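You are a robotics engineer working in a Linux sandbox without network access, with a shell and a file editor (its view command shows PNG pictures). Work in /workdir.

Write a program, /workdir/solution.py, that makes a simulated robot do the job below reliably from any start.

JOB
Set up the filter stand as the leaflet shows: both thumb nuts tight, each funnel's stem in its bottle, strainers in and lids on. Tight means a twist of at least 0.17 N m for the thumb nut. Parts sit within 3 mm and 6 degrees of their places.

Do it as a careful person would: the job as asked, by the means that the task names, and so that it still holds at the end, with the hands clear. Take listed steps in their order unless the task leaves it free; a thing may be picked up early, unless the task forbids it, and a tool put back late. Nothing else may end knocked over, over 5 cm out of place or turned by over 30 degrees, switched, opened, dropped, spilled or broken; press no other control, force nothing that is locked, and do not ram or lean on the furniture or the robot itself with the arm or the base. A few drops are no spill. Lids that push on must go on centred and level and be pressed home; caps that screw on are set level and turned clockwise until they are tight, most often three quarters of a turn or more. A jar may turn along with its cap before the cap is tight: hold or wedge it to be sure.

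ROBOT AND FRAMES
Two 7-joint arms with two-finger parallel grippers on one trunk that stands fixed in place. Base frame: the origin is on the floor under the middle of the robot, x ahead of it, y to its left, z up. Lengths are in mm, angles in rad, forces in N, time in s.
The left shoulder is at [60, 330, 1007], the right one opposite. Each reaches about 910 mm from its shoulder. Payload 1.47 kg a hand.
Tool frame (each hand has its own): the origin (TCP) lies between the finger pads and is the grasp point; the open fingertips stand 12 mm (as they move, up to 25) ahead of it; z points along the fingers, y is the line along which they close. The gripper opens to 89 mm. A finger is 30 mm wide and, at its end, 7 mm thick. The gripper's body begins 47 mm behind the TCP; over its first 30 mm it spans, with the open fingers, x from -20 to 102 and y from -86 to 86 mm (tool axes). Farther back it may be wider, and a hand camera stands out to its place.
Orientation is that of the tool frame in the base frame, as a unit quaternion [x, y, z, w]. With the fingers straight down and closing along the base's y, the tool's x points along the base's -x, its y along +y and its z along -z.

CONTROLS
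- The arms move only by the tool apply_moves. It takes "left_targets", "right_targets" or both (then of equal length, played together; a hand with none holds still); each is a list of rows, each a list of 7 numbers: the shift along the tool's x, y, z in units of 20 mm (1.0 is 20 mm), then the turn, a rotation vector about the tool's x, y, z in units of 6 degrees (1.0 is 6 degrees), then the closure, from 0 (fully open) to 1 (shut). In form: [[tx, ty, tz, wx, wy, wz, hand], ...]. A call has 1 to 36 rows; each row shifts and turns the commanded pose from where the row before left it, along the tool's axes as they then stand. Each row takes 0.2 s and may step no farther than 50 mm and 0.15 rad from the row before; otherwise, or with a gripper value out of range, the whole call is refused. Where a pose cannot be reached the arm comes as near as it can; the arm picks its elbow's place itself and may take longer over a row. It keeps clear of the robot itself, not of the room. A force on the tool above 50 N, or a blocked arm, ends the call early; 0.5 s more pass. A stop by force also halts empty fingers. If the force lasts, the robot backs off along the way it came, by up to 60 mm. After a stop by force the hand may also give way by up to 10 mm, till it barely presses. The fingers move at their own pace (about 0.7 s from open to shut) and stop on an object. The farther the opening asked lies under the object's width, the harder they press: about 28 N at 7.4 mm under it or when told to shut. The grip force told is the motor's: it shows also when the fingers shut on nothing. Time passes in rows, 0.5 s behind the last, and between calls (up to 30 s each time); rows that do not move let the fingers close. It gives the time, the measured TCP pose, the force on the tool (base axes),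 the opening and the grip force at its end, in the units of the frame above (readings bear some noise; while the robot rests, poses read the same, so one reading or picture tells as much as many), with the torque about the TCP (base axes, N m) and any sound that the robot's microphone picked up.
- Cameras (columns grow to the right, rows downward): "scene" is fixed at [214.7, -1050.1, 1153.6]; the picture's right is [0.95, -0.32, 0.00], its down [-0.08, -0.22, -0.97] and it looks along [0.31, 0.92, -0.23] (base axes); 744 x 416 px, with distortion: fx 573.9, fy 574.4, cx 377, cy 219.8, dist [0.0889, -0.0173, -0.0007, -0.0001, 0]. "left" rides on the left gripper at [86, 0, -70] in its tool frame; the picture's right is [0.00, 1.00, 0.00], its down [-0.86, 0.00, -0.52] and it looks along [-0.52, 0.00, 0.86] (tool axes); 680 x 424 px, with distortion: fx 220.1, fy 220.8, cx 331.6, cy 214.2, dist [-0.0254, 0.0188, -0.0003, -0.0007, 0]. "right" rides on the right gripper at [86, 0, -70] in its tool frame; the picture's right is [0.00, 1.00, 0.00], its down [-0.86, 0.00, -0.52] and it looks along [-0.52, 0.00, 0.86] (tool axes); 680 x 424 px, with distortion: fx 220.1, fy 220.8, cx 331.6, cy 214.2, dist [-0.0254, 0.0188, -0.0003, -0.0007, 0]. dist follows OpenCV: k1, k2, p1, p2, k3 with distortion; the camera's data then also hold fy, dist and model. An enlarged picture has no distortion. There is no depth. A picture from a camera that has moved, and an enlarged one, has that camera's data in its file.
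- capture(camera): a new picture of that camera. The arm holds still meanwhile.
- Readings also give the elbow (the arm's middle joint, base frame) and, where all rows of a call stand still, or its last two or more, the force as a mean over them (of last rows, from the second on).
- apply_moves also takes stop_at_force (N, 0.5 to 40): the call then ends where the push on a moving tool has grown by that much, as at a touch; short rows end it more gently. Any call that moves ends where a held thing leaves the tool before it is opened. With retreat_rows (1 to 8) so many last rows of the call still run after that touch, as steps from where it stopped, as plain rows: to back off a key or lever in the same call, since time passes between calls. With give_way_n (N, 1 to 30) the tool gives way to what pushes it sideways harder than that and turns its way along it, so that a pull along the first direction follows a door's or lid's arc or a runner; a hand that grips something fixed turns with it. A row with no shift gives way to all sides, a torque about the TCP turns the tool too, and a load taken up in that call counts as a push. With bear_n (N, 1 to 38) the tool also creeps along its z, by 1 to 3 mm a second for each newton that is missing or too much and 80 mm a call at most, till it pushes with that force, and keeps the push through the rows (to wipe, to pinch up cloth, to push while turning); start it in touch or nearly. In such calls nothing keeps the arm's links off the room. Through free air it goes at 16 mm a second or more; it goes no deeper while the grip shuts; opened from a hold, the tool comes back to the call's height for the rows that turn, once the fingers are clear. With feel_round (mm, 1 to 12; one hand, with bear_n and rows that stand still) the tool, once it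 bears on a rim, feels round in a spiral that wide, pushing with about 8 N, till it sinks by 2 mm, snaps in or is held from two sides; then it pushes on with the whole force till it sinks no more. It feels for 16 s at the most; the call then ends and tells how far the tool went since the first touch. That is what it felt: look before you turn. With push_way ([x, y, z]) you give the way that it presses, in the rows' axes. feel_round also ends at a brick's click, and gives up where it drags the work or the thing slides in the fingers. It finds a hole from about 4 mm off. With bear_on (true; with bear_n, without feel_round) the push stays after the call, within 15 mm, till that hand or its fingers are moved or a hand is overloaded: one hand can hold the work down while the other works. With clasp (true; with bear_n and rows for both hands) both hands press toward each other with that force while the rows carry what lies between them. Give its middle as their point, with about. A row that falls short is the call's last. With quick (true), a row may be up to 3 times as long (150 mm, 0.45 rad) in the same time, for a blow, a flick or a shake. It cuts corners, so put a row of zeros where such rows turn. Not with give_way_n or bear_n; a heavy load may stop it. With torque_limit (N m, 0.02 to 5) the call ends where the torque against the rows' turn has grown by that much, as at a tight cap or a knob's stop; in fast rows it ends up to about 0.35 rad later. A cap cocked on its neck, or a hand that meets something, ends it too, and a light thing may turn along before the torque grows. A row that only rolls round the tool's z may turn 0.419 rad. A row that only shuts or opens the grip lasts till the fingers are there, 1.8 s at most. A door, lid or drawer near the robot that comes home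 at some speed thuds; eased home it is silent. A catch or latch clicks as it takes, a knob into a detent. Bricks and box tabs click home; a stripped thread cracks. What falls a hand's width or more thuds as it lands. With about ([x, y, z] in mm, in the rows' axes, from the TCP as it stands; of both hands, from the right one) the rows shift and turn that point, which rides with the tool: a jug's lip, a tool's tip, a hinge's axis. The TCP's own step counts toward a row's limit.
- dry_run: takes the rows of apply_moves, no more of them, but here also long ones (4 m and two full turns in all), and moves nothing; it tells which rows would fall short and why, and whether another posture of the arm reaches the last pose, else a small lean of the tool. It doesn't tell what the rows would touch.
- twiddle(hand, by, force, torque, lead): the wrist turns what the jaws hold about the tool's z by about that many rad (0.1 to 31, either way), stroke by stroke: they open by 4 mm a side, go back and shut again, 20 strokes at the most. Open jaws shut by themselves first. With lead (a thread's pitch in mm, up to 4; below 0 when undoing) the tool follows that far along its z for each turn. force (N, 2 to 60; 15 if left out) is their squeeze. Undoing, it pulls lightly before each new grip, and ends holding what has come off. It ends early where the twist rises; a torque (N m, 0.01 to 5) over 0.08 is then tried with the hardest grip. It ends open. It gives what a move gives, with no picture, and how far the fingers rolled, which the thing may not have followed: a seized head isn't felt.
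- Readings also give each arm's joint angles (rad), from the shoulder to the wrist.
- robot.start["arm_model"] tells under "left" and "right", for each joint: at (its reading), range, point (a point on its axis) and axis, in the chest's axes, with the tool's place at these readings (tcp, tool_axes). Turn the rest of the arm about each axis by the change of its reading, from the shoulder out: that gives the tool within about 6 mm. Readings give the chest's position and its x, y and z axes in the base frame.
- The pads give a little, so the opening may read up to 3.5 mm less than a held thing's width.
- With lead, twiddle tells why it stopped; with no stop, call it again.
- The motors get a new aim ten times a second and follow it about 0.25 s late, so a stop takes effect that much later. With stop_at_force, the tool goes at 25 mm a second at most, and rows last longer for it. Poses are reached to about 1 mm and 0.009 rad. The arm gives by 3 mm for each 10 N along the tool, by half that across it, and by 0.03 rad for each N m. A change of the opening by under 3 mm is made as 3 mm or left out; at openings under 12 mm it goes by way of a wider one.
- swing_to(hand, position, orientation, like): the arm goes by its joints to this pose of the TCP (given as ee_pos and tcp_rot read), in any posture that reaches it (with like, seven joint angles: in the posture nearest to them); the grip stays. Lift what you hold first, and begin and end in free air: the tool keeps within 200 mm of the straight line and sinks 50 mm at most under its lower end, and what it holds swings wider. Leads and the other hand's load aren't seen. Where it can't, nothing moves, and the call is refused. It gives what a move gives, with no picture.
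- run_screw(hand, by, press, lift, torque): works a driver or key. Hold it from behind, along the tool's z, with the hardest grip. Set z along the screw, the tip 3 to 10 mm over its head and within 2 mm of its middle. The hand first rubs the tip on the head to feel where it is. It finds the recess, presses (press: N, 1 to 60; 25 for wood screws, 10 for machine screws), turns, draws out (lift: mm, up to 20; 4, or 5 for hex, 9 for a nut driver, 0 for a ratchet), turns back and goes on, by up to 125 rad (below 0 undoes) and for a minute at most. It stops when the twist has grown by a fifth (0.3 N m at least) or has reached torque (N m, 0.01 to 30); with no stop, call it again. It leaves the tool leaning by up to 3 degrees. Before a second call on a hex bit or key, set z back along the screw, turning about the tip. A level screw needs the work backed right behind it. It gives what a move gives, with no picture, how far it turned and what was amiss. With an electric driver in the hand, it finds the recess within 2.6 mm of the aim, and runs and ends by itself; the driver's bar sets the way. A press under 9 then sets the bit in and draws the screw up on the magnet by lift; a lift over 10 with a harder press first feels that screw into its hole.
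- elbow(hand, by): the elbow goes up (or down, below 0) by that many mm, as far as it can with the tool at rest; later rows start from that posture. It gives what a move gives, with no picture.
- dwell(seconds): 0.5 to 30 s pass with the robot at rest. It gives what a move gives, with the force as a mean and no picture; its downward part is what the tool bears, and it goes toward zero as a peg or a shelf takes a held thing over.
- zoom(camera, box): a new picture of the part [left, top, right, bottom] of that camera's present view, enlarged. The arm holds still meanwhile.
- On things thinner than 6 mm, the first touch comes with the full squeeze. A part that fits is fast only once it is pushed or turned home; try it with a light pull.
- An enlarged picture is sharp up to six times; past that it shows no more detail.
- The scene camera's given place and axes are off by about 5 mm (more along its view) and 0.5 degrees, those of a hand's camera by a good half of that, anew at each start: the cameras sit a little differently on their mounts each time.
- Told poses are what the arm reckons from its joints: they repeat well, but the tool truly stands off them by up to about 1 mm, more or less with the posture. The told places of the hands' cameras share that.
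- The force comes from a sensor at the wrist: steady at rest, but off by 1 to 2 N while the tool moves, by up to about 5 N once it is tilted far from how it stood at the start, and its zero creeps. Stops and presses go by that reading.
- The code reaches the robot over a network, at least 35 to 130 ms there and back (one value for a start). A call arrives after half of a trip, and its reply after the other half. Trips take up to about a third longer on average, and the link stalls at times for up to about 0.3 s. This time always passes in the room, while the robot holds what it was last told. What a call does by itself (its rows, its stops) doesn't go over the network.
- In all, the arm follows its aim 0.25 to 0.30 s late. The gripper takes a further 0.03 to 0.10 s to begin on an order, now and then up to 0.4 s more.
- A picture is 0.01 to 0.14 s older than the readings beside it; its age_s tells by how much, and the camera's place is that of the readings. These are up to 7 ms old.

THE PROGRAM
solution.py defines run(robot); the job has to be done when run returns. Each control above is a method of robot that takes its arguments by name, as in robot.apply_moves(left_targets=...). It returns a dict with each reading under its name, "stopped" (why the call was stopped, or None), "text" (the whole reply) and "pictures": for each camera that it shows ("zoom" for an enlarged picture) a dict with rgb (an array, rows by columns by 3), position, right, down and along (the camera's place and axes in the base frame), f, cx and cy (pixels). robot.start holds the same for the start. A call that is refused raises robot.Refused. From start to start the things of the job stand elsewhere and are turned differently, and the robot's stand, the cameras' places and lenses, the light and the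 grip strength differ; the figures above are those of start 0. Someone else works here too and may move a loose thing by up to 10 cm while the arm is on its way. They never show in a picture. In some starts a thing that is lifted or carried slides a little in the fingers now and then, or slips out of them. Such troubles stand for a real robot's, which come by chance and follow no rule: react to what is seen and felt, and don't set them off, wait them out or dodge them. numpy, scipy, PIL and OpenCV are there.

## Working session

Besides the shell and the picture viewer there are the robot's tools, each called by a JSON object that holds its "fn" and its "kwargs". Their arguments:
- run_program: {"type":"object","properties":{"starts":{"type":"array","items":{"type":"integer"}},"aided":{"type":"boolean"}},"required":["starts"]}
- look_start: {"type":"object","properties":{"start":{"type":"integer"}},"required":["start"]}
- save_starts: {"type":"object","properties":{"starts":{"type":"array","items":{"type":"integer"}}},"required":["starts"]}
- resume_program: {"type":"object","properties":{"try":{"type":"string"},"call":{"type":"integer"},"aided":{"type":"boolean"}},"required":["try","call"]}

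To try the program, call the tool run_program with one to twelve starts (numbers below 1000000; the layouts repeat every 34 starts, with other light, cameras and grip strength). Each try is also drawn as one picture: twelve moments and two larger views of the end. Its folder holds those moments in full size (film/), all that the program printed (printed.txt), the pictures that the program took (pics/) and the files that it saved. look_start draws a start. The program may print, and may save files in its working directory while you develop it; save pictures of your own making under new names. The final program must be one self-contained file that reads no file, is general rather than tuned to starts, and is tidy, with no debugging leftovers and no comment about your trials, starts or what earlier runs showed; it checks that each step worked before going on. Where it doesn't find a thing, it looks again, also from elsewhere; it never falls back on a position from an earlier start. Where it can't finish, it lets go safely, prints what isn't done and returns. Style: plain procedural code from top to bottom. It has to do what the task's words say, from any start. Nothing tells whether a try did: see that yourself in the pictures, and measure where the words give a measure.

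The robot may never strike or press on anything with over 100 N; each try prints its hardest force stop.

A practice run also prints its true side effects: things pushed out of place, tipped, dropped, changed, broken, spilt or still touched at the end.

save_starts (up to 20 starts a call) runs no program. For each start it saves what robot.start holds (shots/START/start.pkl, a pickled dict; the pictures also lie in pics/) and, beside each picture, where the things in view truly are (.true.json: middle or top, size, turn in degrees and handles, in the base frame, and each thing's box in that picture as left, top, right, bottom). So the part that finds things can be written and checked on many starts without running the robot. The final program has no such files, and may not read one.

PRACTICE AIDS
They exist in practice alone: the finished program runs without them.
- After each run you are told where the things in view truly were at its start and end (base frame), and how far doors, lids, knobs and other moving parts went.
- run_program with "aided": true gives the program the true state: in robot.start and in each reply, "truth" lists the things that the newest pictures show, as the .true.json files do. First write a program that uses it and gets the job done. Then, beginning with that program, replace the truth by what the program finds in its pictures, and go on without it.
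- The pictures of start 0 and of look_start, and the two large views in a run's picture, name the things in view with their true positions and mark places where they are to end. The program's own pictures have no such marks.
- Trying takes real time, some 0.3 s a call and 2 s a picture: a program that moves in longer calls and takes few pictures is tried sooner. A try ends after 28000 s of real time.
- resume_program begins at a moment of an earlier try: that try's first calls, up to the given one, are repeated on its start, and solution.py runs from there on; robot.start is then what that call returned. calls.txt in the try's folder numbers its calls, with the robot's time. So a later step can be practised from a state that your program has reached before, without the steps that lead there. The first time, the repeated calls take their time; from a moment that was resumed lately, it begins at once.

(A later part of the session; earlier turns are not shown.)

```bash
cd /workdir && cat src/80_job.py src/90_run.py
```

```text
# ---------------------------------------------------------------- moving a part to its place

# Where to aim, try by try, toward the camera's side and across. The camera can't tell how a post's foot swings its way.
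ASIDES = ((0, 0), (0, 0), (1, 0), (-1, 0), (0, 1), (0, -1), (2, 0), (-2, 0), (0, 2), (0, -2))
POST_ASIDES = [(0, 0)] + [(sign * 1.3 * i, 0) for i in range(1, 8) for sign in (1, -1)]

# The parts that are stacked over a hole of the bridge, and how far above the bridge's underside each has its foot.
STACKED = {"funnel": -56.0, "strainer": -14.2, "lid": 30.7}


def placed_at(kind, side):
    return next(item for item in all_of(kind) if item.placed and item.side == side)


def seen_loose(hand, part):
    """Looks at a part that is about to be taken."""
    return refit(part, look_at(hand, part.kind, part.pose), loose_freedoms(part.kind, part.pose))


def top_of(part):
    return carry(part.pose, (0, 0, height_of(part.kind)))


def hole_of(side):
    """The middle of the bridge's hole over a bottle."""
    holes = carry(all_of("bridge")[0].pose, [(-BOTTLE_X, 0, 0), (BOTTLE_X, 0, 0)])
    return holes[norm(holes - seat_of("bottle", side)[:3, 3]).argmin()]


def seat_of(kind, side):
    """Where a part belongs, going by the part on which it rests."""
    base = all_of("base")[0].pose
    if kind in ("bottle", "post"):
        return base @ frame((side * BOTTLE_X, 0, 18) if kind == "bottle" else (side * POST_X, 0, 6))
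    if kind in ("bridge", "nut"):
        studs = [top_of(placed_at("post", end)) for end in (-1, 1)]
        x, y, _ = studs[1] - studs[0]
        if kind == "nut":
            return upright(*studs[(side + 1) // 2][:2], TABLE + 164.5, yaw_of(base))
        return upright(*(studs[0] + studs[1])[:2] / 2, TABLE + 152.5, np.arctan2(y, x))
    x, y, z = hole_of(side)
    if kind != "funnel":
        x, y, _ = top_of(placed_at("funnel" if kind == "strainer" else "strainer", side))
    return upright(x, y, z + STACKED[kind], yaw_of(base))


def look_at_seat(hand, kind, side):
    """Measures anew the part on which a part is to rest."""
    seat = seat_of(kind, side)
    if kind in ("bridge", "nut"):
        posts = all_of("post") if kind == "bridge" else [placed_at("post", side)]
        under = min(posts, key=lambda post: norm(top_of(post) - carry(tool_of(hand), (86, 0, 0))))
        view = close_up(hand, carry(under.pose, [(0, 0, 150), (0, 0, 170)]), 14)
        freedoms, pivot = [free(4, 4), free(9, 9)], None
    else:
        below = {"bottle": "base", "post": "base", "funnel": "bridge", "strainer": "funnel", "lid": "strainer"}[kind]
        under = placed_at(below, side) if COUNTS[below] == 2 else all_of(below)[0]
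        pivot = np.r_[seat[:2, 3], under.pose[2, 3] + height_of(below)]
        view = close_up(hand, pivot + 40 * np.array([(1, 0, 0), (-1, 0, 0), (0, 1, 0), (0, -1, 0)]))
        yaw = 0.6 * (COUNTS[below] == 1)
        freedoms = [free(3, 3, yaw=yaw), free(10, 10, yaw=6 * yaw)]
    if not refit(under, view, freedoms, pivot):
        all_of("base")[0].lost = True
        raise Trouble(f"the place for the {kind} is not seen")


def approach(part, seat):
    """Takes a hand over a part, again if the part shows elsewhere; gives the hand, its hold, and the move's end.

    From here on the part counts as lost until it is held, so that it is sought anew after any trouble.
    """
    for _ in range(4):
        part.stood, part.lost = part.pose, True
        choice, pick, place, rest = plan_move(part, seat)
        hand, part.grip, hold = *choice[:2], inverse(part.pose) @ pick
        part.failed.append(choice)
        state.closure[hand] = closure_for(part.grip.width + 16)
        travel(hand, within_reach(hand, lifted(pick, rise_over(part, pick) + 25), 633))
        seen = seen_loose(hand, part)
        off = inverse(pick) @ part.pose @ hold
        if seen and norm(off[:3, 3]) < 7 and norm(turn_of(off)) < 6 * DEG:
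            return hand, hold, place, rest
        if not seen:
            break
        part.failed.pop()
    raise Trouble(f"the {part.kind} is not where it was seen")


def take(hand, part, hold):
    """Lowers the open fingers round a part and shuts them on it."""
    kind, width, pick = part.kind, part.grip.width, part.pose @ hold
    slide(hand, lifted(pick, rise_over(part, pick) + 6))
    if drive(hand, steps_to(state.aim[hand], pick, 5) + [pick], stop_at_force=6):
        if (tool_of(hand) - pick)[2, 3] > 3:
            raise Trouble(f"the fingers met something on their way to the {kind}")
        slide(hand, lifted(tool_of(hand), 1.5))
    elif seen_loose(hand, part) and norm(((part.pose @ hold) - tool_of(hand))[:2, 3]) > 0.7:
        settle(hand, part.pose @ hold, tolerance=0.7)
    set_opening(hand, width + 3, *[width - 9] * 3)
    if abs(width_of(hand) - width + 1) > 3.5:
        raise Trouble(f"the fingers did not shut on the {kind}")
    part.in_hand = inverse(tool_of(hand)) @ part.pose
    part.in_hand = shifted(part.in_hand, (0, -carry(part.in_hand, (0, 0, part.grip.low + 6))[1], 0))
    part.lost, part.taken_at, state.held[hand] = False, tool_of(hand), part


def look_in_hand(hand, part):
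    """Measures how a part sits in the fingers."""
    tool = tool_of(hand)
    part.pose = tool @ part.in_hand
    freedoms = [free(2, 1.5, 2, 1, 2, 1 * (part.kind == "bridge"), tool), free(8, 2, 12, 2, 14, 2, tool)]
    if part.kind == "post":
        along = upright(0, 0, 0, heading_of(tool))
        freedoms = [free(0, 1.5, 3, 1, axes=along), free(6, 2, 12, 2, axes=along)]
    if not refit(part, look_at(hand, part.kind, part.pose, 10), freedoms, carry(tool, (0, 0, 12))):
        raise Trouble(f"the {part.kind} is not seen in the fingers")
    part.in_hand = inverse(tool) @ part.pose


def tool_at_seat(part, side, near):
    """The tool's pose that puts the held part in its seat, turned as nearly like the given pose as may be."""
    seat = seat_of(part.kind, side)
    turn = wrap(yaw_of(near @ part.in_hand) - yaw_of(seat))
    step = {"post": np.pi / 2, "bridge": np.pi}.get(part.kind)
    return seat @ frame(turn=(np.round(turn / step) * step if step else turn) * UP) @ inverse(part.in_hand)


def hover_over(hand, kind, place):
    """The tool's pose over a place from which the camera sees the seat past the held part."""
    aside = np.zeros(3)
    if kind == "bridge":
        aside = place[:3, 1] * np.copysign(50, place[:3, 1] @ (shoulder(hand) - place[:3, 3]))
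    elif kind not in ("bottle", "post") and place[2, 0] > 0:
        aside = -70 * place[:3, 2] * (1, 1, 0)
    return within_reach(hand, shifted(place, aside + (ENTRY[kind] + 26) * UP), 633)


def insert(hand, part, side, place):
    """Takes a held part to its seat and lowers it in; where it lands too high, tries again, then ever farther aside."""
    kind, entry = part.kind, ENTRY[part.kind]
    for number, aside in enumerate(POST_ASIDES if kind == "post" else ASIDES):
        if number < 2 or number % 5 == 0:
            travel(hand, hover_over(hand, kind, place))
            look_in_hand(hand, part)
            look_at_seat(hand, kind, side)
            place = tool_at_seat(part, side, place)
        aim = shifted(place, carry(upright(0, 0, 0, heading_of(place)), (*aside, 0)))
        if norm((aim - state.aim[hand])[:2, 3]) > 15:
            slide(hand, shifted(aim, (entry + 20) * UP))
        settle(hand, shifted(aim, (entry + 4) * UP), carry(part.in_hand, (0, 0, entry)))
        low = 5.5 if kind == "nut" else -4
        near = shifted(aim, min(entry, 20) * UP)
        poses = steps_to(state.aim[hand], near, 5 if entry > 30 else 2) + steps_to(near, shifted(aim, low * UP), 2)
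        drive(hand, poses + poses[-1:], stop_at_force=6 if kind == "nut" else 8)
        part.pose = tool_of(hand) @ part.in_hand
        if (tool_of(hand) - place)[2, 3] < {"nut": entry - 1.8, "post": 6}.get(kind, 2.8 + 0.15 * number):
            return
        slide(hand, shifted(tool_of(hand), ((place - tool_of(hand))[2, 3] + entry + 5) * UP), 8)
    raise Trouble(f"the {kind} does not go into its place")


def let_go(hand, part, shift=(0, 0, 0)):
    """Eases the hand, shifted by so much, then opens the fingers and draws them up clear of the part."""
    settle(hand, shifted(tool_of(hand), shift), tolerance=0.4)
    state.held[hand] = None
    set_opening(hand, *[part.grip.width + 9] * 3)
    slide(hand, lifted(state.aim[hand], rise_over(part, state.aim[hand]) + 6), 10)


def set_down(hand, part, place):
    """Lowers a held part until it touches, at about this pose of the tool, and lets go of it."""
    part.pose = place @ part.in_hand
    travel(hand, within_reach(hand, shifted(place, (draw_out(part) + 10) * UP), 633))
    drive(hand, steps_to(state.aim[hand], shifted(place, -10 * UP), 3), stop_at_force=4)
    part.pose = tool_of(hand) @ part.in_hand
    let_go(hand, part)


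def look_back(hand, part, side):
    """Measures a part that was let go in its seat; it counts as lost if it does not show there.

    A small difference in height is the camera's own error and is taken out along the line of sight.
    """
    slide(hand, within_reach(hand, shifted(state.aim[hand], 20 * UP), 633))
    bridge = all_of("bridge")[0]
    if part.kind in STACKED:
        refit(bridge, look_at(hand, "bridge", bridge.pose), [free(3, 3, yaw=0.6)])
    seat = seat_of(part.kind, side)
    part.pose = upright(*seat[:3, 3], yaw_of(part.pose))
    view = look_at(hand, part.kind, part.pose)
    freedoms = [free(3, 3, yaw=0.5 * (part is bridge)), free(5, 5, 8, 6, 6, 2 * (part is bridge))]
    part.lost = not refit(part, view, [free(4, 4)] if part.kind == "post" else freedoms)
    rise, sight = (part.pose - seat)[2, 3], top_of(part) - view.pose[:3, 3]
    if abs(rise) < 3:
        part.pose = shifted(part.pose, -rise * sight / sight[2])


def off_centre(part, side):
    """The level shift that would bring a stacked part right over its hole in the bridge."""
    return (hole_of(side) - top_of(part)) * (1, 1, 0)


def sits_well(part, side, play):
    """Whether a part is down in its seat, a nut tight, and a stacked part within so much of its axis."""
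    x, y, z = (part.pose - seat_of(part.kind, side))[:3, 3]
    centred = part.kind not in STACKED or norm(off_centre(part, side)) < play
    return (np.hypot(x, y) < 5 and -6 < z < 3 and lean_of(part.pose) < 4 * DEG and centred
            and (part.tight or part.kind != "nut"))


def round_stud(start, axis, step, sink=0.0):
    """The poses of one clockwise stroke about an upright axis."""
    shares = np.linspace(0, 1, int(np.ceil(2 * STROKE / step)) + 1)
    return [shifted(turned(start, -2 * STROKE * t * UP, axis), -t * sink * UP) for t in shares]


def screw_down(hand, nut):
    """Swings the hand about the stud: lightly holding the nut until it drags, then firmly until it is tight."""
    width, start, state.held[hand] = nut.grip.width, tool_of(hand), None
    axis = (start @ nut.in_hand)[:3, 3]
    lowest, sink = start[2, 3] - (axis[2] - TABLE - 164.5) + 1, PITCH * STROKE / np.pi
    dragged = 0
    for _ in range(40):
        set_opening(hand, *[width - 1.5] * 2)
        glide(hand, round_stud(start, axis, 0.14, sink)[1:])
        twist = twist_of(hand)
        set_opening(hand, *[width + 9] * 2)
        dragged = dragged + 1 if twist - twist_of(hand) > 0.035 else 0
        start = shifted(start, -min(sink, start[2, 3] - lowest) * UP)
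        glide(hand, round_stud(start, axis, 0.14)[::-1])
        if dragged == 2:
            break
    for _ in range(4):
        idle, hardest = twist_of(hand), 0.0
        set_opening(hand, width + 3, *[width - 9] * 3)
        for pose in round_stud(start, axis, 0.04)[1:]:
            glide(hand, [pose])
            hardest = max(hardest, twist_of(hand) - idle)
            if hardest > 0.27:
                break
        if hardest > 0.21:
            nut.tight = True
            return
        set_opening(hand, *[width + 9] * 2)
        glide(hand, round_stud(start, axis, 0.14)[::-1])
    raise Trouble("the nut does not come tight")


def move_on(part, side):
    """One move of a part: into its seat, where a nut is then screwed tight, or to a rest on the way there."""
    seat = seat_of(part.kind, side)
    on_stud = part.kind == "nut" and norm((part.pose - seat)[:3, 3] * (2, 2, 1)) < 12
    hand, hold, place, rest = approach(part, part.pose if on_stud else seat)
    take(hand, part, hold)
    if not on_stud:
        slide(hand, shifted(state.aim[hand], draw_out(part) * UP), 10)
        if rest is not None:
            set_down(hand, part, place)
            part.pose, part.stood, part.lost, part.failed = rest, rest, True, []
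            return
        insert(hand, part, side, place)
    if part.kind == "nut":
        screw_down(hand, part)
    let_go(hand, part, np.clip(off_centre(part, side), -2, 2) + 0.7 * UP if part.kind in STACKED else (0, 0, 0))
    look_back(hand, part, side)


def free_hand(hand):
    """Puts back what a hand holds, or draws its open fingers up."""
    part = state.held[hand]
    if part:
        try:
            set_down(hand, part, part.taken_at)
        except Trouble as trouble:
            print(f"Putting the {part.kind} back: {trouble}.")
            part.pose, part.lost, state.held[hand] = tool_of(hand) @ part.in_hand, True, None
    if tool_of(hand)[2, 3] < TABLE + 280:
        set_opening(hand, *[max(width_of(hand), 88.8 * (1 - state.closure[hand])) + 6] * 2)
        drive(hand, steps_to(state.aim[hand], within_reach(hand, lifted(state.aim[hand], 60), 633), 10))


def mount(kind, side):
    """Puts a part of this kind in its place, with new tries where a step fails; a standing part goes first."""
    loose = [item for item in all_of(kind) if not item.placed]
    for item in loose:
        item.lost = item.lost or toppled(item)
    for number in range(12):
        try:
            seat = seat_of(kind, side)
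            if not all(search_for(item, [] if item.placed else [seat]) for item in state.things if item.lost):
                break
            part = min(loose, key=lambda item: (toppled(item), norm((item.pose - seat)[:2, 3])))
            if sits_well(part, side, min(3.0, 1.4 + 0.4 * number)):
                part.pose = upright(*top_of(part)[:2], seat_of(kind, side)[2, 3], yaw_of(part.pose))
                part.placed, part.side = True, side
                return
            move_on(part, side)
        except Trouble as trouble:
            print(f"With a {kind}: {trouble}.")
            free_hand(state.busy)
    raise Trouble(f"a {kind} could not be put in its place")

# ---------------------------------------------------------------- the job

def begin(robot):
    start = robot.start
    state.robot, state.reading, state.model = robot, start, start["arm_model"]
    state.chest = np.array(start["chest position"], float)
    state.aim = {hand: tool_of(hand) for hand in HANDS}
    state.closure, state.held = dict.fromkeys(HANDS, 0.0), dict.fromkeys(HANDS)
    state.correction, state.calibrated = {hand: np.eye(4) for hand in HANDS}, set()
    state.lens = {hand: make_view(start["pictures"][hand], np.eye(4)) for hand in HANDS}
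    state.mount = {hand: inverse(tool_of(hand)) @ state.lens[hand].told for hand in HANDS}
    state.things, state.busy, state.surveyed = [], "right", False


def run(robot):
    begin(robot)
    steps = [(kind, order) for kind in ("bottle", "post", "bridge", "nut", "funnel", "strainer", "lid")
             for order in (1, -1)[:COUNTS[kind]]]
    try:
        survey()
        far = 1 if all_of("base")[0].pose[0, 0] > 0 else -1
        while steps:
            mount(steps[0][0], steps[0][1] * far)
            steps.pop(0)
        print("The filter stand is set up.")
    except Trouble as trouble:
        print(f"Stopped: {trouble}. Not done: {', '.join(kind for kind, _ in steps)}.")
    try:
        if state.busy:
            park(state.busy)
    except Trouble as trouble:
        print(f"Drawing back: {trouble}.")
```

```bash
cd /workdir && cat src/10_head.py src/20_shapes.py src/30_fit.py
```

```text
"""Sets up the filter stand in the leaflet's order: bottles, posts, bridge, nuts, funnels, strainers, lids.

Lengths are in mm, angles in rad. A pose is a 4 x 4 matrix; a part's own frame has its origin
under the middle of its foot and z up.
"""
import collections
import functools
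import itertools
import operator
from types import SimpleNamespace

import cv2
import numpy as np
from scipy import ndimage, optimize
from scipy.spatial import distance
from scipy.spatial.transform import Rotation

DEG = np.pi / 180
UP = np.array([0.0, 0.0, 1.0])
HANDS = ("left", "right")
TABLE = 740.0
first = operator.itemgetter(0)


# ---------------------------------------------------------------- poses

def frame(position=(0, 0, 0), turn=(0, 0, 0)):
    pose = np.eye(4)
    pose[:3, :3] = Rotation.from_rotvec(np.array(turn, float)).as_matrix()
    pose[:3, 3] = position
    return pose


def upright(x, y, z, yaw=0.0):
    return frame((x, y, z), (0, 0, yaw))


def inverse(pose):
    return np.linalg.inv(pose)


def carry(pose, points):
    return np.asarray(points, float) @ pose[:3, :3].T + pose[:3, 3]


def shifted(pose, shift):
    return frame(shift) @ pose


def turned(pose, turn, point):
    return frame(point, turn) @ frame(-np.asarray(point, float)) @ pose


def turn_of(pose):
    return Rotation.from_matrix(pose[:3, :3]).as_rotvec()


def yaw_of(pose):
    return np.arctan2(pose[1, 0], pose[0, 0])


def lean_of(pose):
    return np.arccos(np.clip(pose[2, 2], -1, 1))


def wrap(angle, period=2 * np.pi):
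    return (angle + period / 2) % period - period / 2


def norm(vectors):
    return np.linalg.norm(vectors, axis=-1)


# ---------------------------------------------------------------- shapes of the parts

def lathe(levels, x=0.0, y=0.0, solid=True):
    """A round body or hole; levels are (z, radius)."""
    z, radius = np.array(levels, float).T
    return SimpleNamespace(round=True, z=z, a=radius, b=radius, at=np.array([x, y, 0.0]), solid=solid)


def prism(levels, x=0.0, y=0.0, solid=True):
    """A four-sided body or hole; levels are (z, half length, half width)."""
    z, a, b = np.array(levels, float).T
    return SimpleNamespace(round=False, z=z, a=a, b=b, at=np.array([x, y, 0.0]), solid=solid)


POST_X, BOTTLE_X = 88.0, 36.0
SHAPES = {
    "base": [prism([(0, 108, 48), (24, 108, 48)])]
    + [lathe([(18, 24.6), (23, 24.6), (24, 25.6)], s * BOTTLE_X, solid=False) for s in (-1, 1)]
    + [prism([(6, 7.2, 7.2), (23, 7.2, 7.2), (24, 8.2, 8.2)], s * POST_X, solid=False) for s in (-1, 1)],
    "bridge": [prism([(0, 106, 29), (12, 106, 29)])]
    + [lathe([(0, 23.2), (11, 23.2), (12, 24.2)], s * BOTTLE_X, solid=False) for s in (-1, 1)]
    + [lathe([(0, 4.7), (11, 4.7), (12, 5.7)], s * POST_X, solid=False) for s in (-1, 1)],
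    "bottle": [lathe([(0, 24), (64, 24), (78, 11.3), (92, 11.3)]), lathe([(78, 9.3), (92, 9.3)], solid=False)],
    "post": [prism([(0, 6.95, 6.95), (146.5, 6.95, 6.95)]), lathe([(146.5, 3.85), (169, 3.85), (170, 2.9)])],
    "nut": [lathe([(0, 12.2), (13, 12.2)]), lathe([(0, 4.2), (13, 4.2)], solid=False)],
    "funnel": [lathe([(0, 3.5), (34, 3.7), (64, 22.7), (68.3, 22.7)]), lathe([(68.3, 27), (82, 27)]),
               lathe([(34, 2.6), (69.5, 21.3), (69.6, 24.4), (81, 24.4), (82, 25.3)], solid=False)],
    "strainer": [lathe([(0, 2), (32, 20.5)]), lathe([(32, 24), (40.3, 24)]), lathe([(40.3, 27), (51, 27)]),
                 lathe([(1, 1.6), (33.2, 19.4), (33.4, 22), (51, 23.3)], solid=False)],
    "lid": [lathe([(0, 22), (6, 22)]), lathe([(6, 27), (9.5, 27), (12, 7), (26.6, 7)])],
    "block": [prism([(0, 55, 45), (26, 55, 45)])],
    "rack": [prism([(0, 78, 78), (78, 78, 78)])]
    + [lathe([(72, 23.5), (78, 23.5)], 40 * s, 40 * t, solid=False) for s in (-1, 1) for t in (-1, 1)],
}

# The edges of one fully open finger that stand out against the table, in the tool frame.
FINGER_EDGES = np.array([[(-10, 44.4, 10.15), (10, 44.4, 10.15)], [(-14.5, 44.4, -8), (-14.5, 44.4, 7)],
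                         [(14.1, 47.4, 11.13), (14.1, 50.4, 11.13)], [(16, 51.3, 0), (16, 51.3, 9)]])


def height_of(kind):
    return max(body.z[-1] for body in SHAPES[kind])


def middle_of(kind, pose):
    return carry(pose, (0, 0, height_of(kind) / 2))


def depth_in(body, points):
    """About how deep the points lie in a body; below zero outside of it."""
    x, y, z = np.moveaxis(points - body.at, -1, 0)
    a, b = np.interp(z, body.z, body.a), np.interp(z, body.z, body.b)
    side = a - np.hypot(x, y) if body.round else np.minimum(a - abs(x), b - abs(y))
    beyond = 0 if body.solid else 1.0
    return np.minimum(side, np.minimum(z - body.z[0], body.z[-1] - z) + beyond)


def hidden(kind, points, eye):
    """Which points (in a part's frame) that part hides from the eye."""
    way = eye - points
    way /= norm(way)[:, None]
    samples = points[:, None] + way[:, None] * (0.6 * 1.13 ** np.arange(48))[:, None]
    inside = np.zeros(samples.shape[:2], bool)
    for body in SHAPES[kind]:
        if body.solid:
            inside |= depth_in(body, samples) > 0.12
        else:
            inside &= depth_in(body, samples) < -0.12
    return inside.any(axis=1)


def outline(kind, eye, spacing):
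    """Points and directions of the edges that a part shows to an eye given in its frame."""
    points, ways = [], []

    def line(p, q):
        count = max(1, int(norm(q - p) / spacing))
        if norm(q - p) > 2:
            points.append(p + np.outer((np.arange(count) + 0.5) / count, q - p))
            ways.append(np.tile((q - p) / norm(q - p), (count, 1)))

    if kind == "fingers":
        for ends in np.vstack([FINGER_EDGES, FINGER_EDGES * (1, -1, 1)]):
            line(*ends)
        return np.vstack(points), np.vstack(ways)
    for body in SHAPES[kind]:
        if body.round:
            offset = eye - body.at
            for z, radius in zip(body.z, body.a):
                angle = np.linspace(0, 2 * np.pi, max(10, int(2 * np.pi * radius / spacing)), endpoint=False)
                points.append(body.at + np.c_[radius * np.cos(angle), radius * np.sin(angle), z + 0 * angle])
                ways.append(np.c_[-np.sin(angle), np.cos(angle), 0 * angle])
            for i in range(len(body.z) - 1 if body.solid else 0):
                slope = (body.a[i + 1] - body.a[i]) / (body.z[i + 1] - body.z[i])
                cosine = (body.a[i] + slope * (offset[2] - body.z[i])) / (norm(offset[:2]) + 1e-6)
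                for sign in (-1, 1) if abs(cosine) < 1 else ():
                    angle = np.arctan2(offset[1], offset[0]) + sign * np.arccos(cosine)
                    line(*[body.at + (body.a[j] * np.cos(angle), body.a[j] * np.sin(angle), body.z[j])
                           for j in (i, i + 1)])
        else:
            corners = [[body.at + (s * a, t * b, z) for s, t in ((1, 1), (-1, 1), (-1, -1), (1, -1))]
                       for z, a, b in zip(body.z, body.a, body.b)]
            for i, k in itertools.product(range(len(corners)), range(4)):
                line(corners[i][k - 1], corners[i][k])
                if i:
                    line(corners[i - 1][k], corners[i][k])
    points, ways = np.vstack(points), np.vstack(ways)
    seen = ~hidden(kind, points, eye)
    return points[seen], ways[seen]


def tip_reach(width):
    """How far the fingertips stand ahead of the TCP at this opening."""
    return np.sqrt(55.0 ** 2 - (width / 2 - 9.0) ** 2) - 30.0


def hand_boxes(width):
    """The camera and the gripper as boxes (low corner, high corner) in the tool frame."""
    tip, half = tip_reach(width), width / 2
    boxes = [((60, -24, -105), (104, 24, -55)), ((-38, -62, -200), (38, 62, -62)), ((-20, -45, -62), (20, 45, -47)),
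             ((-56, -22, -132), (-38, 22, -77))]
    for sign in (-1, 1):
        for x, inner, outer, back, front in ((15, 0, 8, 22, 0), (15, 0, 13, 42, 22), (14, 2, 28, 62, 40),
                                             (16, -half + 10, 40, 95, 58)):
            y = sorted((sign * (half + inner), sign * (half + outer)))
            boxes.append(((-x, y[0], tip - back), (x, y[1], tip - front)))
    return np.array(boxes, float)


def behind_boxes(boxes, points, eye):
    way = (points - eye)[:, None]
    way = np.where(abs(way) < 1e-9, 1e-9, way)
    low, high = (boxes[:, 0] - eye) / way, (boxes[:, 1] - eye) / way
    enter, leave = np.minimum(low, high).max(axis=2), np.maximum(low, high).min(axis=2)
    return ((enter < leave) & (enter < 1) & (leave > 0)).any(axis=1)


# ---------------------------------------------------------------- fitting shapes to pictures

def project(view, points):
    """Pixels and depths of points of the room."""
    local = carry(inverse(view.pose), points)
    depth = local[..., 2]
    x, y = np.moveaxis(local[..., :2] / np.maximum(depth, 1.0)[..., None], -1, 0)
    k1, k2, p1, p2, k3 = view.dist
    r2 = np.minimum(x * x + y * y, 4.0)
    gain = 1 + r2 * (k1 + r2 * (k2 + r2 * k3))
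    u = x * gain + 2 * p1 * x * y + p2 * (r2 + 2 * x * x)
    v = y * gain + p1 * (r2 + 2 * y * y) + 2 * p2 * x * y
    pixels = np.stack([view.fx * u + view.cx, view.fy * v + view.cy], axis=-1)
    return np.where(depth[..., None] > 10, pixels, -1e4), depth


def sample(image, pixels):
    return cv2.remap(image, pixels.astype(np.float32), None, cv2.INTER_LINEAR)


def make_view(picture, correction, tool=None, width=0.0):
    told = np.eye(4)
    told[:3] = np.c_[picture["right"], picture["down"], picture["along"], picture["position"]]
    told[:3, :3] = Rotation.from_matrix(told[:3, :3]).as_matrix()
    return SimpleNamespace(told=told, pose=told @ correction, tool=tool, width=width, rgb=picture["rgb"],
                           fx=picture["f"], fy=picture.get("fy", picture["f"]), cx=picture["cx"], cy=picture["cy"],
                           dist=picture.get("dist", (0, 0, 0, 0, 0)), tint=None)


def slopes_of(view):
    """The picture's colour slopes along its columns and rows, and the slope that mere grain gives."""
    smooth = cv2.GaussianBlur(view.rgb.astype(np.float32), (0, 0), 1.0)
    light = cv2.blur(smooth.mean(axis=2), (31, 31))[..., None] + 40
    du, dv = (cv2.Scharr(smooth, cv2.CV_32F, i, 1 - i) / (32 * light) for i in (1, 0))
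    return du, dv, max(0.004, 3 * np.percentile(norm(du[::3, ::3]), 40))


def in_sight(view, points, others=()):
    """Which points the picture shows, neither behind the gripper nor behind one of the other parts."""
    pixels, _ = project(view, points)
    size = np.array(view.rgb.shape[1::-1])
    seen = ((pixels > 3) & (pixels < size - 4)).all(axis=1)
    eye = view.pose[:3, 3]
    if view.tool is not None:
        local = inverse(view.tool)
        seen &= ~behind_boxes(hand_boxes(view.width)[1:], carry(local, points), carry(local, eye))
    for other in others:
        local = inverse(other.pose)
        if seen.any():
            seen[seen] = ~hidden(other.kind, carry(local, points[seen]), carry(local, eye))
    return seen


def find_edges(view, slopes, kind, pose, reach, others, spacing):
    """For each visible point of a part's outline: the picture's edges within reach across it.

    Gives the points, the direction in the room in which each is measured, the edges' offsets (mm), their weights,
    the size of a pixel there and how many points crowd there; None if the part is out of sight.
    """
    points, ways = outline(kind, carry(inverse(pose), view.pose[:3, 3]), spacing)
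    points, ways = carry(pose, points), ways @ pose[:3, :3].T
    across = np.cross(ways, points - view.pose[:3, 3])
    seen = in_sight(view, points, others) & (norm(across) > 0.15 * norm(points - view.pose[:3, 3]))
    if seen.sum() < 8:
        return None
    points, ways, across = points[seen], ways[seen], across[seen] / norm(across[seen])[:, None]
    pixels, _ = project(view, points)
    along = project(view, points + 0.1 * ways)[0] - pixels
    along /= norm(along)[:, None]
    normal = along[:, ::-1] * (1, -1)
    scale = ((project(view, points + 0.1 * across)[0] - pixels) * normal).sum(axis=1) * 10
    normal, scale = normal * np.sign(scale)[:, None], abs(scale)
    count = int(min(120, reach * np.median(scale))) + 4
    steps = np.arange(-count, count + 1)
    du, dv, grain = slopes
    line = pixels[:, None] + steps[:, None] * normal[:, None]
    gu, gv = [sum(sample(d, line + t * along[:, None]) for t in (-1.5, 0, 1.5)) / 3 for d in (du, dv)]
    strength = norm(gu * normal[:, None, :1] + gv * normal[:, None, 1:])
    askew = norm(gu * along[:, None, :1] + gv * along[:, None, 1:])
    before, here, after = strength[:, :-2], strength[:, 1:-1], strength[:, 2:]
    weight = here ** 2 / (here ** 2 + grain ** 2 + 6 * askew[:, 1:-1] ** 2) * (0.6 + 0.4 * here / (here + 6 * grain))
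    weight *= (here > before) & (here >= after)
    offset = steps[1:-1] + 0.5 * (before - after) / np.minimum(before - 2 * here + after, -1e-9)
    best = np.argsort(-weight, axis=1)[:, :int(5 + reach)]
    weight, offset = np.take_along_axis(weight, best, 1), np.take_along_axis(offset, best, 1)
    crowd = np.exp(-0.5 * (distance.cdist(pixels, pixels) / (2.5 * scale)) ** 2).sum(axis=0)
    return points, across, np.where(weight > 0, offset, 0) / scale[:, None], weight, 1 / scale, crowd


def agreement(moves, offset, weight, width):
    """How well each outline point, moved across by so much, lies on an edge of the picture."""
    return weight * np.exp(-0.5 * ((offset - moves[..., None]) / width[:, None]) ** 2)


def fit(kind, pose, views, freedom, others=(), pivot=None, spacing=2.0):
    """The pose near the given one at which a part's outline lies best on the pictures' edges.

    freedom has a row (shift, turn) for each way in which the part may be off, as long as it may be off.
    Gives the pose, the share of the visible outline that lies on edges, and a warier share,
    in which lines that crowd count once and a short outline counts for little.
    """
    freedom = np.array(freedom, float)
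    pivot = carry(pose, (0, 0, height_of(kind))) if pivot is None else pivot
    random, pictures = np.random.default_rng(0), [(view, slopes_of(view)) for view in views]
    start, total, score, wary = pose, np.zeros(len(freedom)), 0.0, 0.0
    size = np.mean(norm(carry(pose, outline(kind, np.array([90.0, 0, 400]), 6)[0]) - pivot))
    reach = (norm(freedom[:, :3]) + 1.3 * size * norm(freedom[:, 3:])).max() * 1.3
    for stage, widths in enumerate(((1.0, 0.7), (0.6, 0.4), (0.3, 0.25, 0.2))):
        found = [find_edges(*picture, kind, pose, (reach, 3.0, 1.5)[stage], others, spacing * (1.5, 1, 1)[stage])
                 for picture in pictures]
        found = [edges for edges in found if edges is not None]
        if not found:
            return start, 0.0, 0.0
        columns = min(edges[2].shape[1] for edges in found)
        points, across, pixel, crowd = (np.concatenate([edges[i] for edges in found]) for i in (0, 1, 4, 5))
        offset, weight = (np.vstack([edges[i][:, :columns] for edges in found]) for i in (2, 3))
        centre = pivot + total @ freedom[:, :3]
        effect = np.c_[across, np.cross(points - centre, across)] @ freedom.T
        trials = np.zeros((1, len(freedom)))
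        if stage == 0:
            trials = np.vstack([trials, random.uniform(-1, 1, (400 * len(freedom), len(freedom)))])
            trials[1::2] *= 0.5
            blur = np.hypot(max(0.8, reach / 10), 0.6 * pixel)
            grid = np.linspace(-reach * 1.5, reach * 1.5, 121)
            table = agreement(np.tile(grid[:, None], (1, len(points))), offset, weight, blur).max(axis=2)
            index = np.clip(np.rint((trials @ effect.T - grid[0]) / (grid[1] - grid[0])), 0, 120).astype(int)
            trials = trials[np.argsort(-table[index, np.arange(len(points))].sum(axis=1))[:10]]
        elif stage == 1:
            nudge = 1.0 / np.maximum(abs(effect).mean(axis=0) * 1.5, 1.0)
            trials = np.vstack([trials, np.diag(nudge), -np.diag(nudge)])
        for width in np.repeat(widths, 3):
            blur = np.hypot(width, 0.5 * pixel)
            match = agreement(trials @ effect.T, offset, weight, blur)
            pull = match / (match.sum(axis=2, keepdims=True) + 0.1) * weight / blur[:, None] ** 2
            stiffness = np.einsum("ni,tn,nj->tij", effect, pull.sum(axis=2), effect, optimize=True)
            force = (pull * offset).sum(axis=2) @ effect - 4 * total
            trials = np.linalg.solve(stiffness + 4 * np.eye(len(freedom)), force[..., None])[..., 0]
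        matches = agreement(trials @ effect.T, offset, weight, blur).max(axis=2)
        scores = matches.mean(axis=1)
        step = trials[scores.argmax()] @ freedom
        total = total + trials[scores.argmax()]
        pose = shifted(turned(pose, step[3:], centre), step[:3])
        score, wary = scores.max(), (matches[scores.argmax()] / crowd).sum() / ((1 / crowd).sum() + 12)
    return pose, score, wary


def free(x=0.0, y=0.0, z=0.0, roll=0.0, pitch=0.0, yaw=0.0, axes=np.eye(4)):
    """Rows of freedom for fit: shifts (mm) along and turns (degrees) about the axes of a pose."""
    rows = np.diag([x, y, z, roll * DEG, pitch * DEG, yaw * DEG])
    rows = rows[rows.any(axis=1)]
    return np.c_[rows[:, :3] @ axes[:3, :3].T, rows[:, 3:] @ axes[:3, :3].T]
```

```bash
cd /workdir && cat src/40_arm.py src/60_look.py
```

```text
# ---------------------------------------------------------------- the arms

class Trouble(Exception):
    """A step did not work."""


state = SimpleNamespace()


def call(control, **arguments):
    try:
        reply = getattr(state.robot, control)(**arguments)
    except state.robot.Refused as refusal:
        raise Trouble(f"{control} was refused ({refusal})") from refusal
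    if "left_ee_pos" in reply:
        state.reading = reply
    return reply


def tool_of(hand):
    pose = frame(state.reading[hand + "_ee_pos"])
    pose[:3, :3] = Rotation.from_quat(state.reading[hand + "_tcp_rot"]).as_matrix()
    return pose


def width_of(hand):
    return state.reading[hand + "_gripper_width"]


def force_of(hand):
    return np.array(state.reading[hand + "_force"])


def twist_of(hand):
    return state.reading[hand + "_torque"][2]


def joints_of(hand):
    return np.array(state.reading[hand + "_joint angles"])


def tool_pose(position, heading, tilt=0.0):
    """Fingers down, the camera on the side of the heading, and the fingers leaning that way by tilt."""
    return frame(position, (0, 0, heading)) @ np.diag([1.0, -1.0, -1.0, 1.0]) @ frame(turn=(0, tilt, 0))


def heading_of(tool):
    return np.arctan2(tool[0, 1], -tool[1, 1])


def shoulder(hand):
    return state.chest + state.model[hand]["point"][0]


def bearing(hand, point):
    x, y, _ = point - shoulder(hand)
    return np.arctan2(y, x)


def forward(hand, joints):
    """The tool's pose, the joints' axes and a point on each."""
    model = state.model[hand]
    axes, points = np.array(model["axis"]), np.array(model["point"])
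    turns = Rotation.from_rotvec(axes * (joints - model["at"])[:, None]).as_matrix()
    turn, shift = np.eye(3), state.chest
    for i in range(7):
        own_shift = points[i] - turns[i] @ points[i]
        axes[i], points[i] = turn @ axes[i], turn @ points[i] + shift
        turn, shift = turn @ turns[i], shift + turn @ own_shift
    pose = np.eye(4)
    pose[:3, :3], pose[:3, 3] = turn @ np.array(model["tool_axes"]).T, turn @ model["tcp"] + shift
    return pose, axes, points


def follow(hand, joints, goal, rounds=2, twist=None):
    """Joint angles for a pose by least change, as the arm finds them, or with the upper arm rolled to twist."""
    for _ in range(rounds):
        pose, axes, points = forward(hand, joints)
        effect = np.vstack([np.cross(axes, pose[:3, 3] - points).T / 300, axes.T])
        error = np.r_[(goal[:3, 3] - pose[:3, 3]) / 300, turn_of(goal @ inverse(pose))]
        if twist is not None:
            effect, error = np.vstack([effect, np.eye(7)[2]]), np.r_[error, twist - joints[2]]
        step = effect.T @ np.linalg.solve(effect @ effect.T + 1e-4 * np.eye(len(error)), error)
        joints = joints + step / max(1.0, abs(step).max() / 0.4)
    return joints


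def postures_along(hand, joints, poses):
    return list(itertools.accumulate(poses, functools.partial(follow, hand), initial=joints))


def posture(hand, goal):
    """The wanted joint angles at a pose: the elbow up, and the left one off the side wall."""
    mirror = -1 if hand == "left" else 1
    azimuth = bearing(hand, goal[:3, 3])
    seed = np.array([mirror * azimuth, 0.4, 0, 1.5, 0, 1.0, -mirror * wrap(heading_of(goal) - azimuth)])
    level = follow(hand, seed, goal, 10, twist=0.0)
    return follow(hand, level, goal, 3, twist=-np.clip(level[1], -0.5, 0.5) if hand == "left" else 0.0)


def supple(hand, joints):
    """Whether the joints are inside their ranges and the wrist is away from its singular posture."""
    low, high = np.array(state.model[hand]["range"]).T
    return ((joints > low + 0.1) & (joints < high - 0.1)).all() and abs(joints[4]) < 1.7 and joints[5] > 0.17


def comfortable(hand, joints, goal):
    """Whether these joint angles reach the pose with room to move."""
    off = inverse(goal) @ forward(hand, joints)[0]
    return norm(off[:3, 3]) < 3 and norm(turn_of(off)) < 0.02 and 0.47 < joints[3] < 2.9 and supple(hand, joints)


def stretch(hand, tool):
    """How far the wrist is from the shoulder; the arm spans 635 at the most."""
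    way = tool[:3, 3] - 247 * tool[:3, 2] - shoulder(hand)
    along = way @ tool[:3, 2]
    return np.hypot(along, norm(way - along * tool[:3, 2]) - 76)


def within_reach(hand, tool, limit=625.0):
    """The pose, drawn level toward the shoulder as far as the arm's length asks."""
    for _ in range(4):
        azimuth = bearing(hand, tool[:3, 3])
        excess = max(0.0, stretch(hand, tool) - limit)
        tool = shifted(tool, -excess * np.array([np.cos(azimuth), np.sin(azimuth), 0]))
    return tool


def between(hand, start, goal, step=40.0, turn=0.14, wrist=None):
    """Poses from start to goal; from its last joint's angle on, the wrist rolls the way that its range allows."""
    azimuths = [bearing(hand, pose[:3, 3]) for pose in (start, goal)]
    rolls = [wrap(heading_of(pose) - azimuth) for pose, azimuth in zip((start, goal), azimuths)]
    if wrist is not None:
        wrist *= 1 if hand == "left" else -1
        rolls[0] = wrist + wrap(rolls[0] - wrist)
    headings = np.add(azimuths, rolls)
    if abs(wrap(headings[1] - headings[0])) < 0.2:
        headings[1] = headings[0] + wrap(headings[1] - headings[0])
    leans = [inverse(tool_pose(pose[:3, 3], heading)) @ pose for pose, heading in zip((start, goal), headings)]
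    change, roll = turn_of(inverse(leans[0]) @ leans[1]), headings[1] - headings[0]
    shift = goal[:3, 3] - start[:3, 3]
    count = int(np.ceil(max(norm(shift) / step, np.hypot(roll, norm(change)) / turn, 1)))
    return [tool_pose(start[:3, 3] + t * shift, headings[0] + t * roll) @ leans[0] @ frame(turn=t * change)
            for t in np.arange(1, count + 1) / count]


def rows_for(start, poses, closure):
    steps = [inverse(a) @ b for a, b in zip([start] + poses, poses)]
    return [[*map(float, step[:3, 3] / 20), *map(float, turn_of(step) / (6 * DEG)), closure] for step in steps]


def steps_to(start, goal, step):
    """Poses along the straight line from start to the position of goal."""
    shift = (goal - start)[:3, 3]
    count = int(np.ceil(norm(shift) / step - 0.01))
    return [shifted(start, shift * (i + 1) / count) for i in range(count)]


def check_hold(hand):
    part = state.held[hand]
    if part and width_of(hand) < part.grip.width - 5.5:
        part.pose, part.lost, state.held[hand] = tool_of(hand) @ part.in_hand, True, None
        raise Trouble(f"the {part.kind} is out of the fingers")


def drive(hand, poses, **options):
    """Moves through the poses; tells why the move was stopped, or None.

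    Rows go on from the commanded pose, of which state.aim keeps track.
    """
    rows = rows_for(state.aim[hand], poses, state.closure[hand])
    size = int(np.ceil(len(rows) / np.ceil(len(rows) / 36)))
    for i in range(0, len(rows), size):
        stopped = call("apply_moves", **{hand + "_targets": rows[i:i + size]}, **options)["stopped"]
        if stopped:
            break
    off = inverse(poses[-1]) @ tool_of(hand)
    share = 1.0 if stopped or norm(off[:3, 3]) > 7 else 0.0 if options else 0.4
    state.aim[hand] = poses[-1] @ frame(share * off[:3, 3], share * turn_of(off))
    check_hold(hand)
    return stopped


def glide(hand, poses, **options):
    """Moves through poses at which nothing should be met."""
    if drive(hand, poses + poses[-1:], **options) or norm(force_of(hand)) > 14:
        raise Trouble(f"the {hand} hand met something")
    if norm((tool_of(hand) - poses[-1])[:3, 3]) > 15:
        raise Trouble(f"the {hand} hand did not get there")


def slide(hand, goal, step=30.0, **options):
    """Moves straight to a pose near by."""
    glide(hand, between(hand, state.aim[hand], goal, step, 0.1), **options)


def settle(hand, goal, point=(0, 0, 15), tolerance=0.5):
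    """Moves to a pose near by and corrects until a point that rides with the tool is right above its place."""
    for _ in range(3):
        slide(hand, goal)
        if norm((carry(goal, point) - carry(tool_of(hand), point))[:2]) < tolerance:
            break


def closure_for(width):
    return float(np.clip(1 - width / 88.8, 0, 1))


def set_opening(hand, *widths):
    """Takes the fingers through these openings, a row for each."""
    state.closure[hand] = closure_for(widths[-1])
    call("apply_moves", **{hand + "_targets": [[0.0] * 6 + [closure_for(width)] for width in widths]})


def swing(hand, joints):
    """Takes the arm by its joints to these angles; where that is refused, by rows along the same way."""
    start = joints_of(hand)
    pieces = int((abs(joints - start) / np.r_[[0.9] * 6, 1.5]).max()) + 1
    for last, stop in itertools.pairwise(np.linspace(start, joints, pieces + 1)):
        pose = forward(hand, stop)[0]
        try:
            stopped = call("swing_to", hand=hand, position=pose[:3, 3].tolist(), like=stop.tolist(),
                           orientation=Rotation.from_matrix(pose[:3, :3]).as_quat().tolist())["stopped"]
        except Trouble:
            stopped = drive(hand, [forward(hand, angles)[0] for angles in np.linspace(last, stop, 36)])
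        state.aim[hand] = tool_of(hand)
        check_hold(hand)
        if stopped:
            raise Trouble(f"the {hand} arm met something")

# ---------------------------------------------------------------- looking

# The share of its outline that has to lie on edges of an enlarged picture for a part to count as seen.
SEEN = 0.24


def hand_view(hand, picture):
    view = make_view(picture, state.correction[hand], width=width_of(hand))
    view.hand, view.tool = hand, view.told @ inverse(state.mount[hand])
    return view


def zoom(hand, box):
    return hand_view(hand, call("zoom", camera=hand, box=[int(value) for value in box])["pictures"]["zoom"])


def close_up(hand, points, margin=8.0):
    """An enlarged picture that takes in the points."""
    lens = state.lens[hand]
    lens.pose = tool_of(hand) @ state.mount[hand] @ state.correction[hand]
    pixels, depth = project(lens, points)
    size = np.array(lens.rgb.shape[1::-1], float)
    pixels = np.clip(pixels[depth > 10] if (depth > 10).any() else size[None] / 2, 0, size)
    border = margin * lens.fx / max(depth.min(), 80)
    half = size * np.clip(((np.ptp(pixels, axis=0) / 2 + border) / size).max(), 1 / 11, 0.5)
    middle = np.clip((pixels.min(axis=0) + pixels.max(axis=0)) / 2, half, size - half)
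    return zoom(hand, (*(middle - half), *(middle + half)))


def look_at(hand, kind, pose, margin=8.0):
    return close_up(hand, carry(pose, part_points(kind)), margin)


def calibrate(hand):
    """Finds how the hand's camera truly sits from its view of the open fingers; tells whether they showed well."""
    state.correction[hand] = np.eye(4)
    edges = FINGER_EDGES.reshape(-1, 3)
    views = [close_up(hand, carry(tool_of(hand), edges * (1, side, 1)), 6) for side in (-1, 1)]
    tool, camera = views[0].tool, views[0].told
    for view in views:
        view.tool = None
    seen, score, _ = fit("fingers", tool, views, free(4, 4, 9, 0, 0.5, 0.5, camera), pivot=carry(tool, (0, 0, 10)),
                         spacing=0.7)
    state.correction[hand] = inverse(camera) @ tool @ inverse(seen) @ camera
    return score > 0.6


def refit(item, view, freedoms, pivot=None):
    """Brings a thing's pose up to date, with more freedom where that fits clearly better; tells whether it shows."""
    others = [other for other in state.things if other is not item and not other.lost]
    needed, best = SEEN, None
    for freedom in freedoms:
        pose, score, _ = fit(item.kind, item.pose, [view], freedom, others, pivot,
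                             spacing=1.0 if item.kind in ("nut", "post") else 2.0)
        best = pose if score > needed else best
        needed = max(1.15 * score, SEEN + 0.08)
    if best is not None:
        move_to(item, best)
    return best is not None
```

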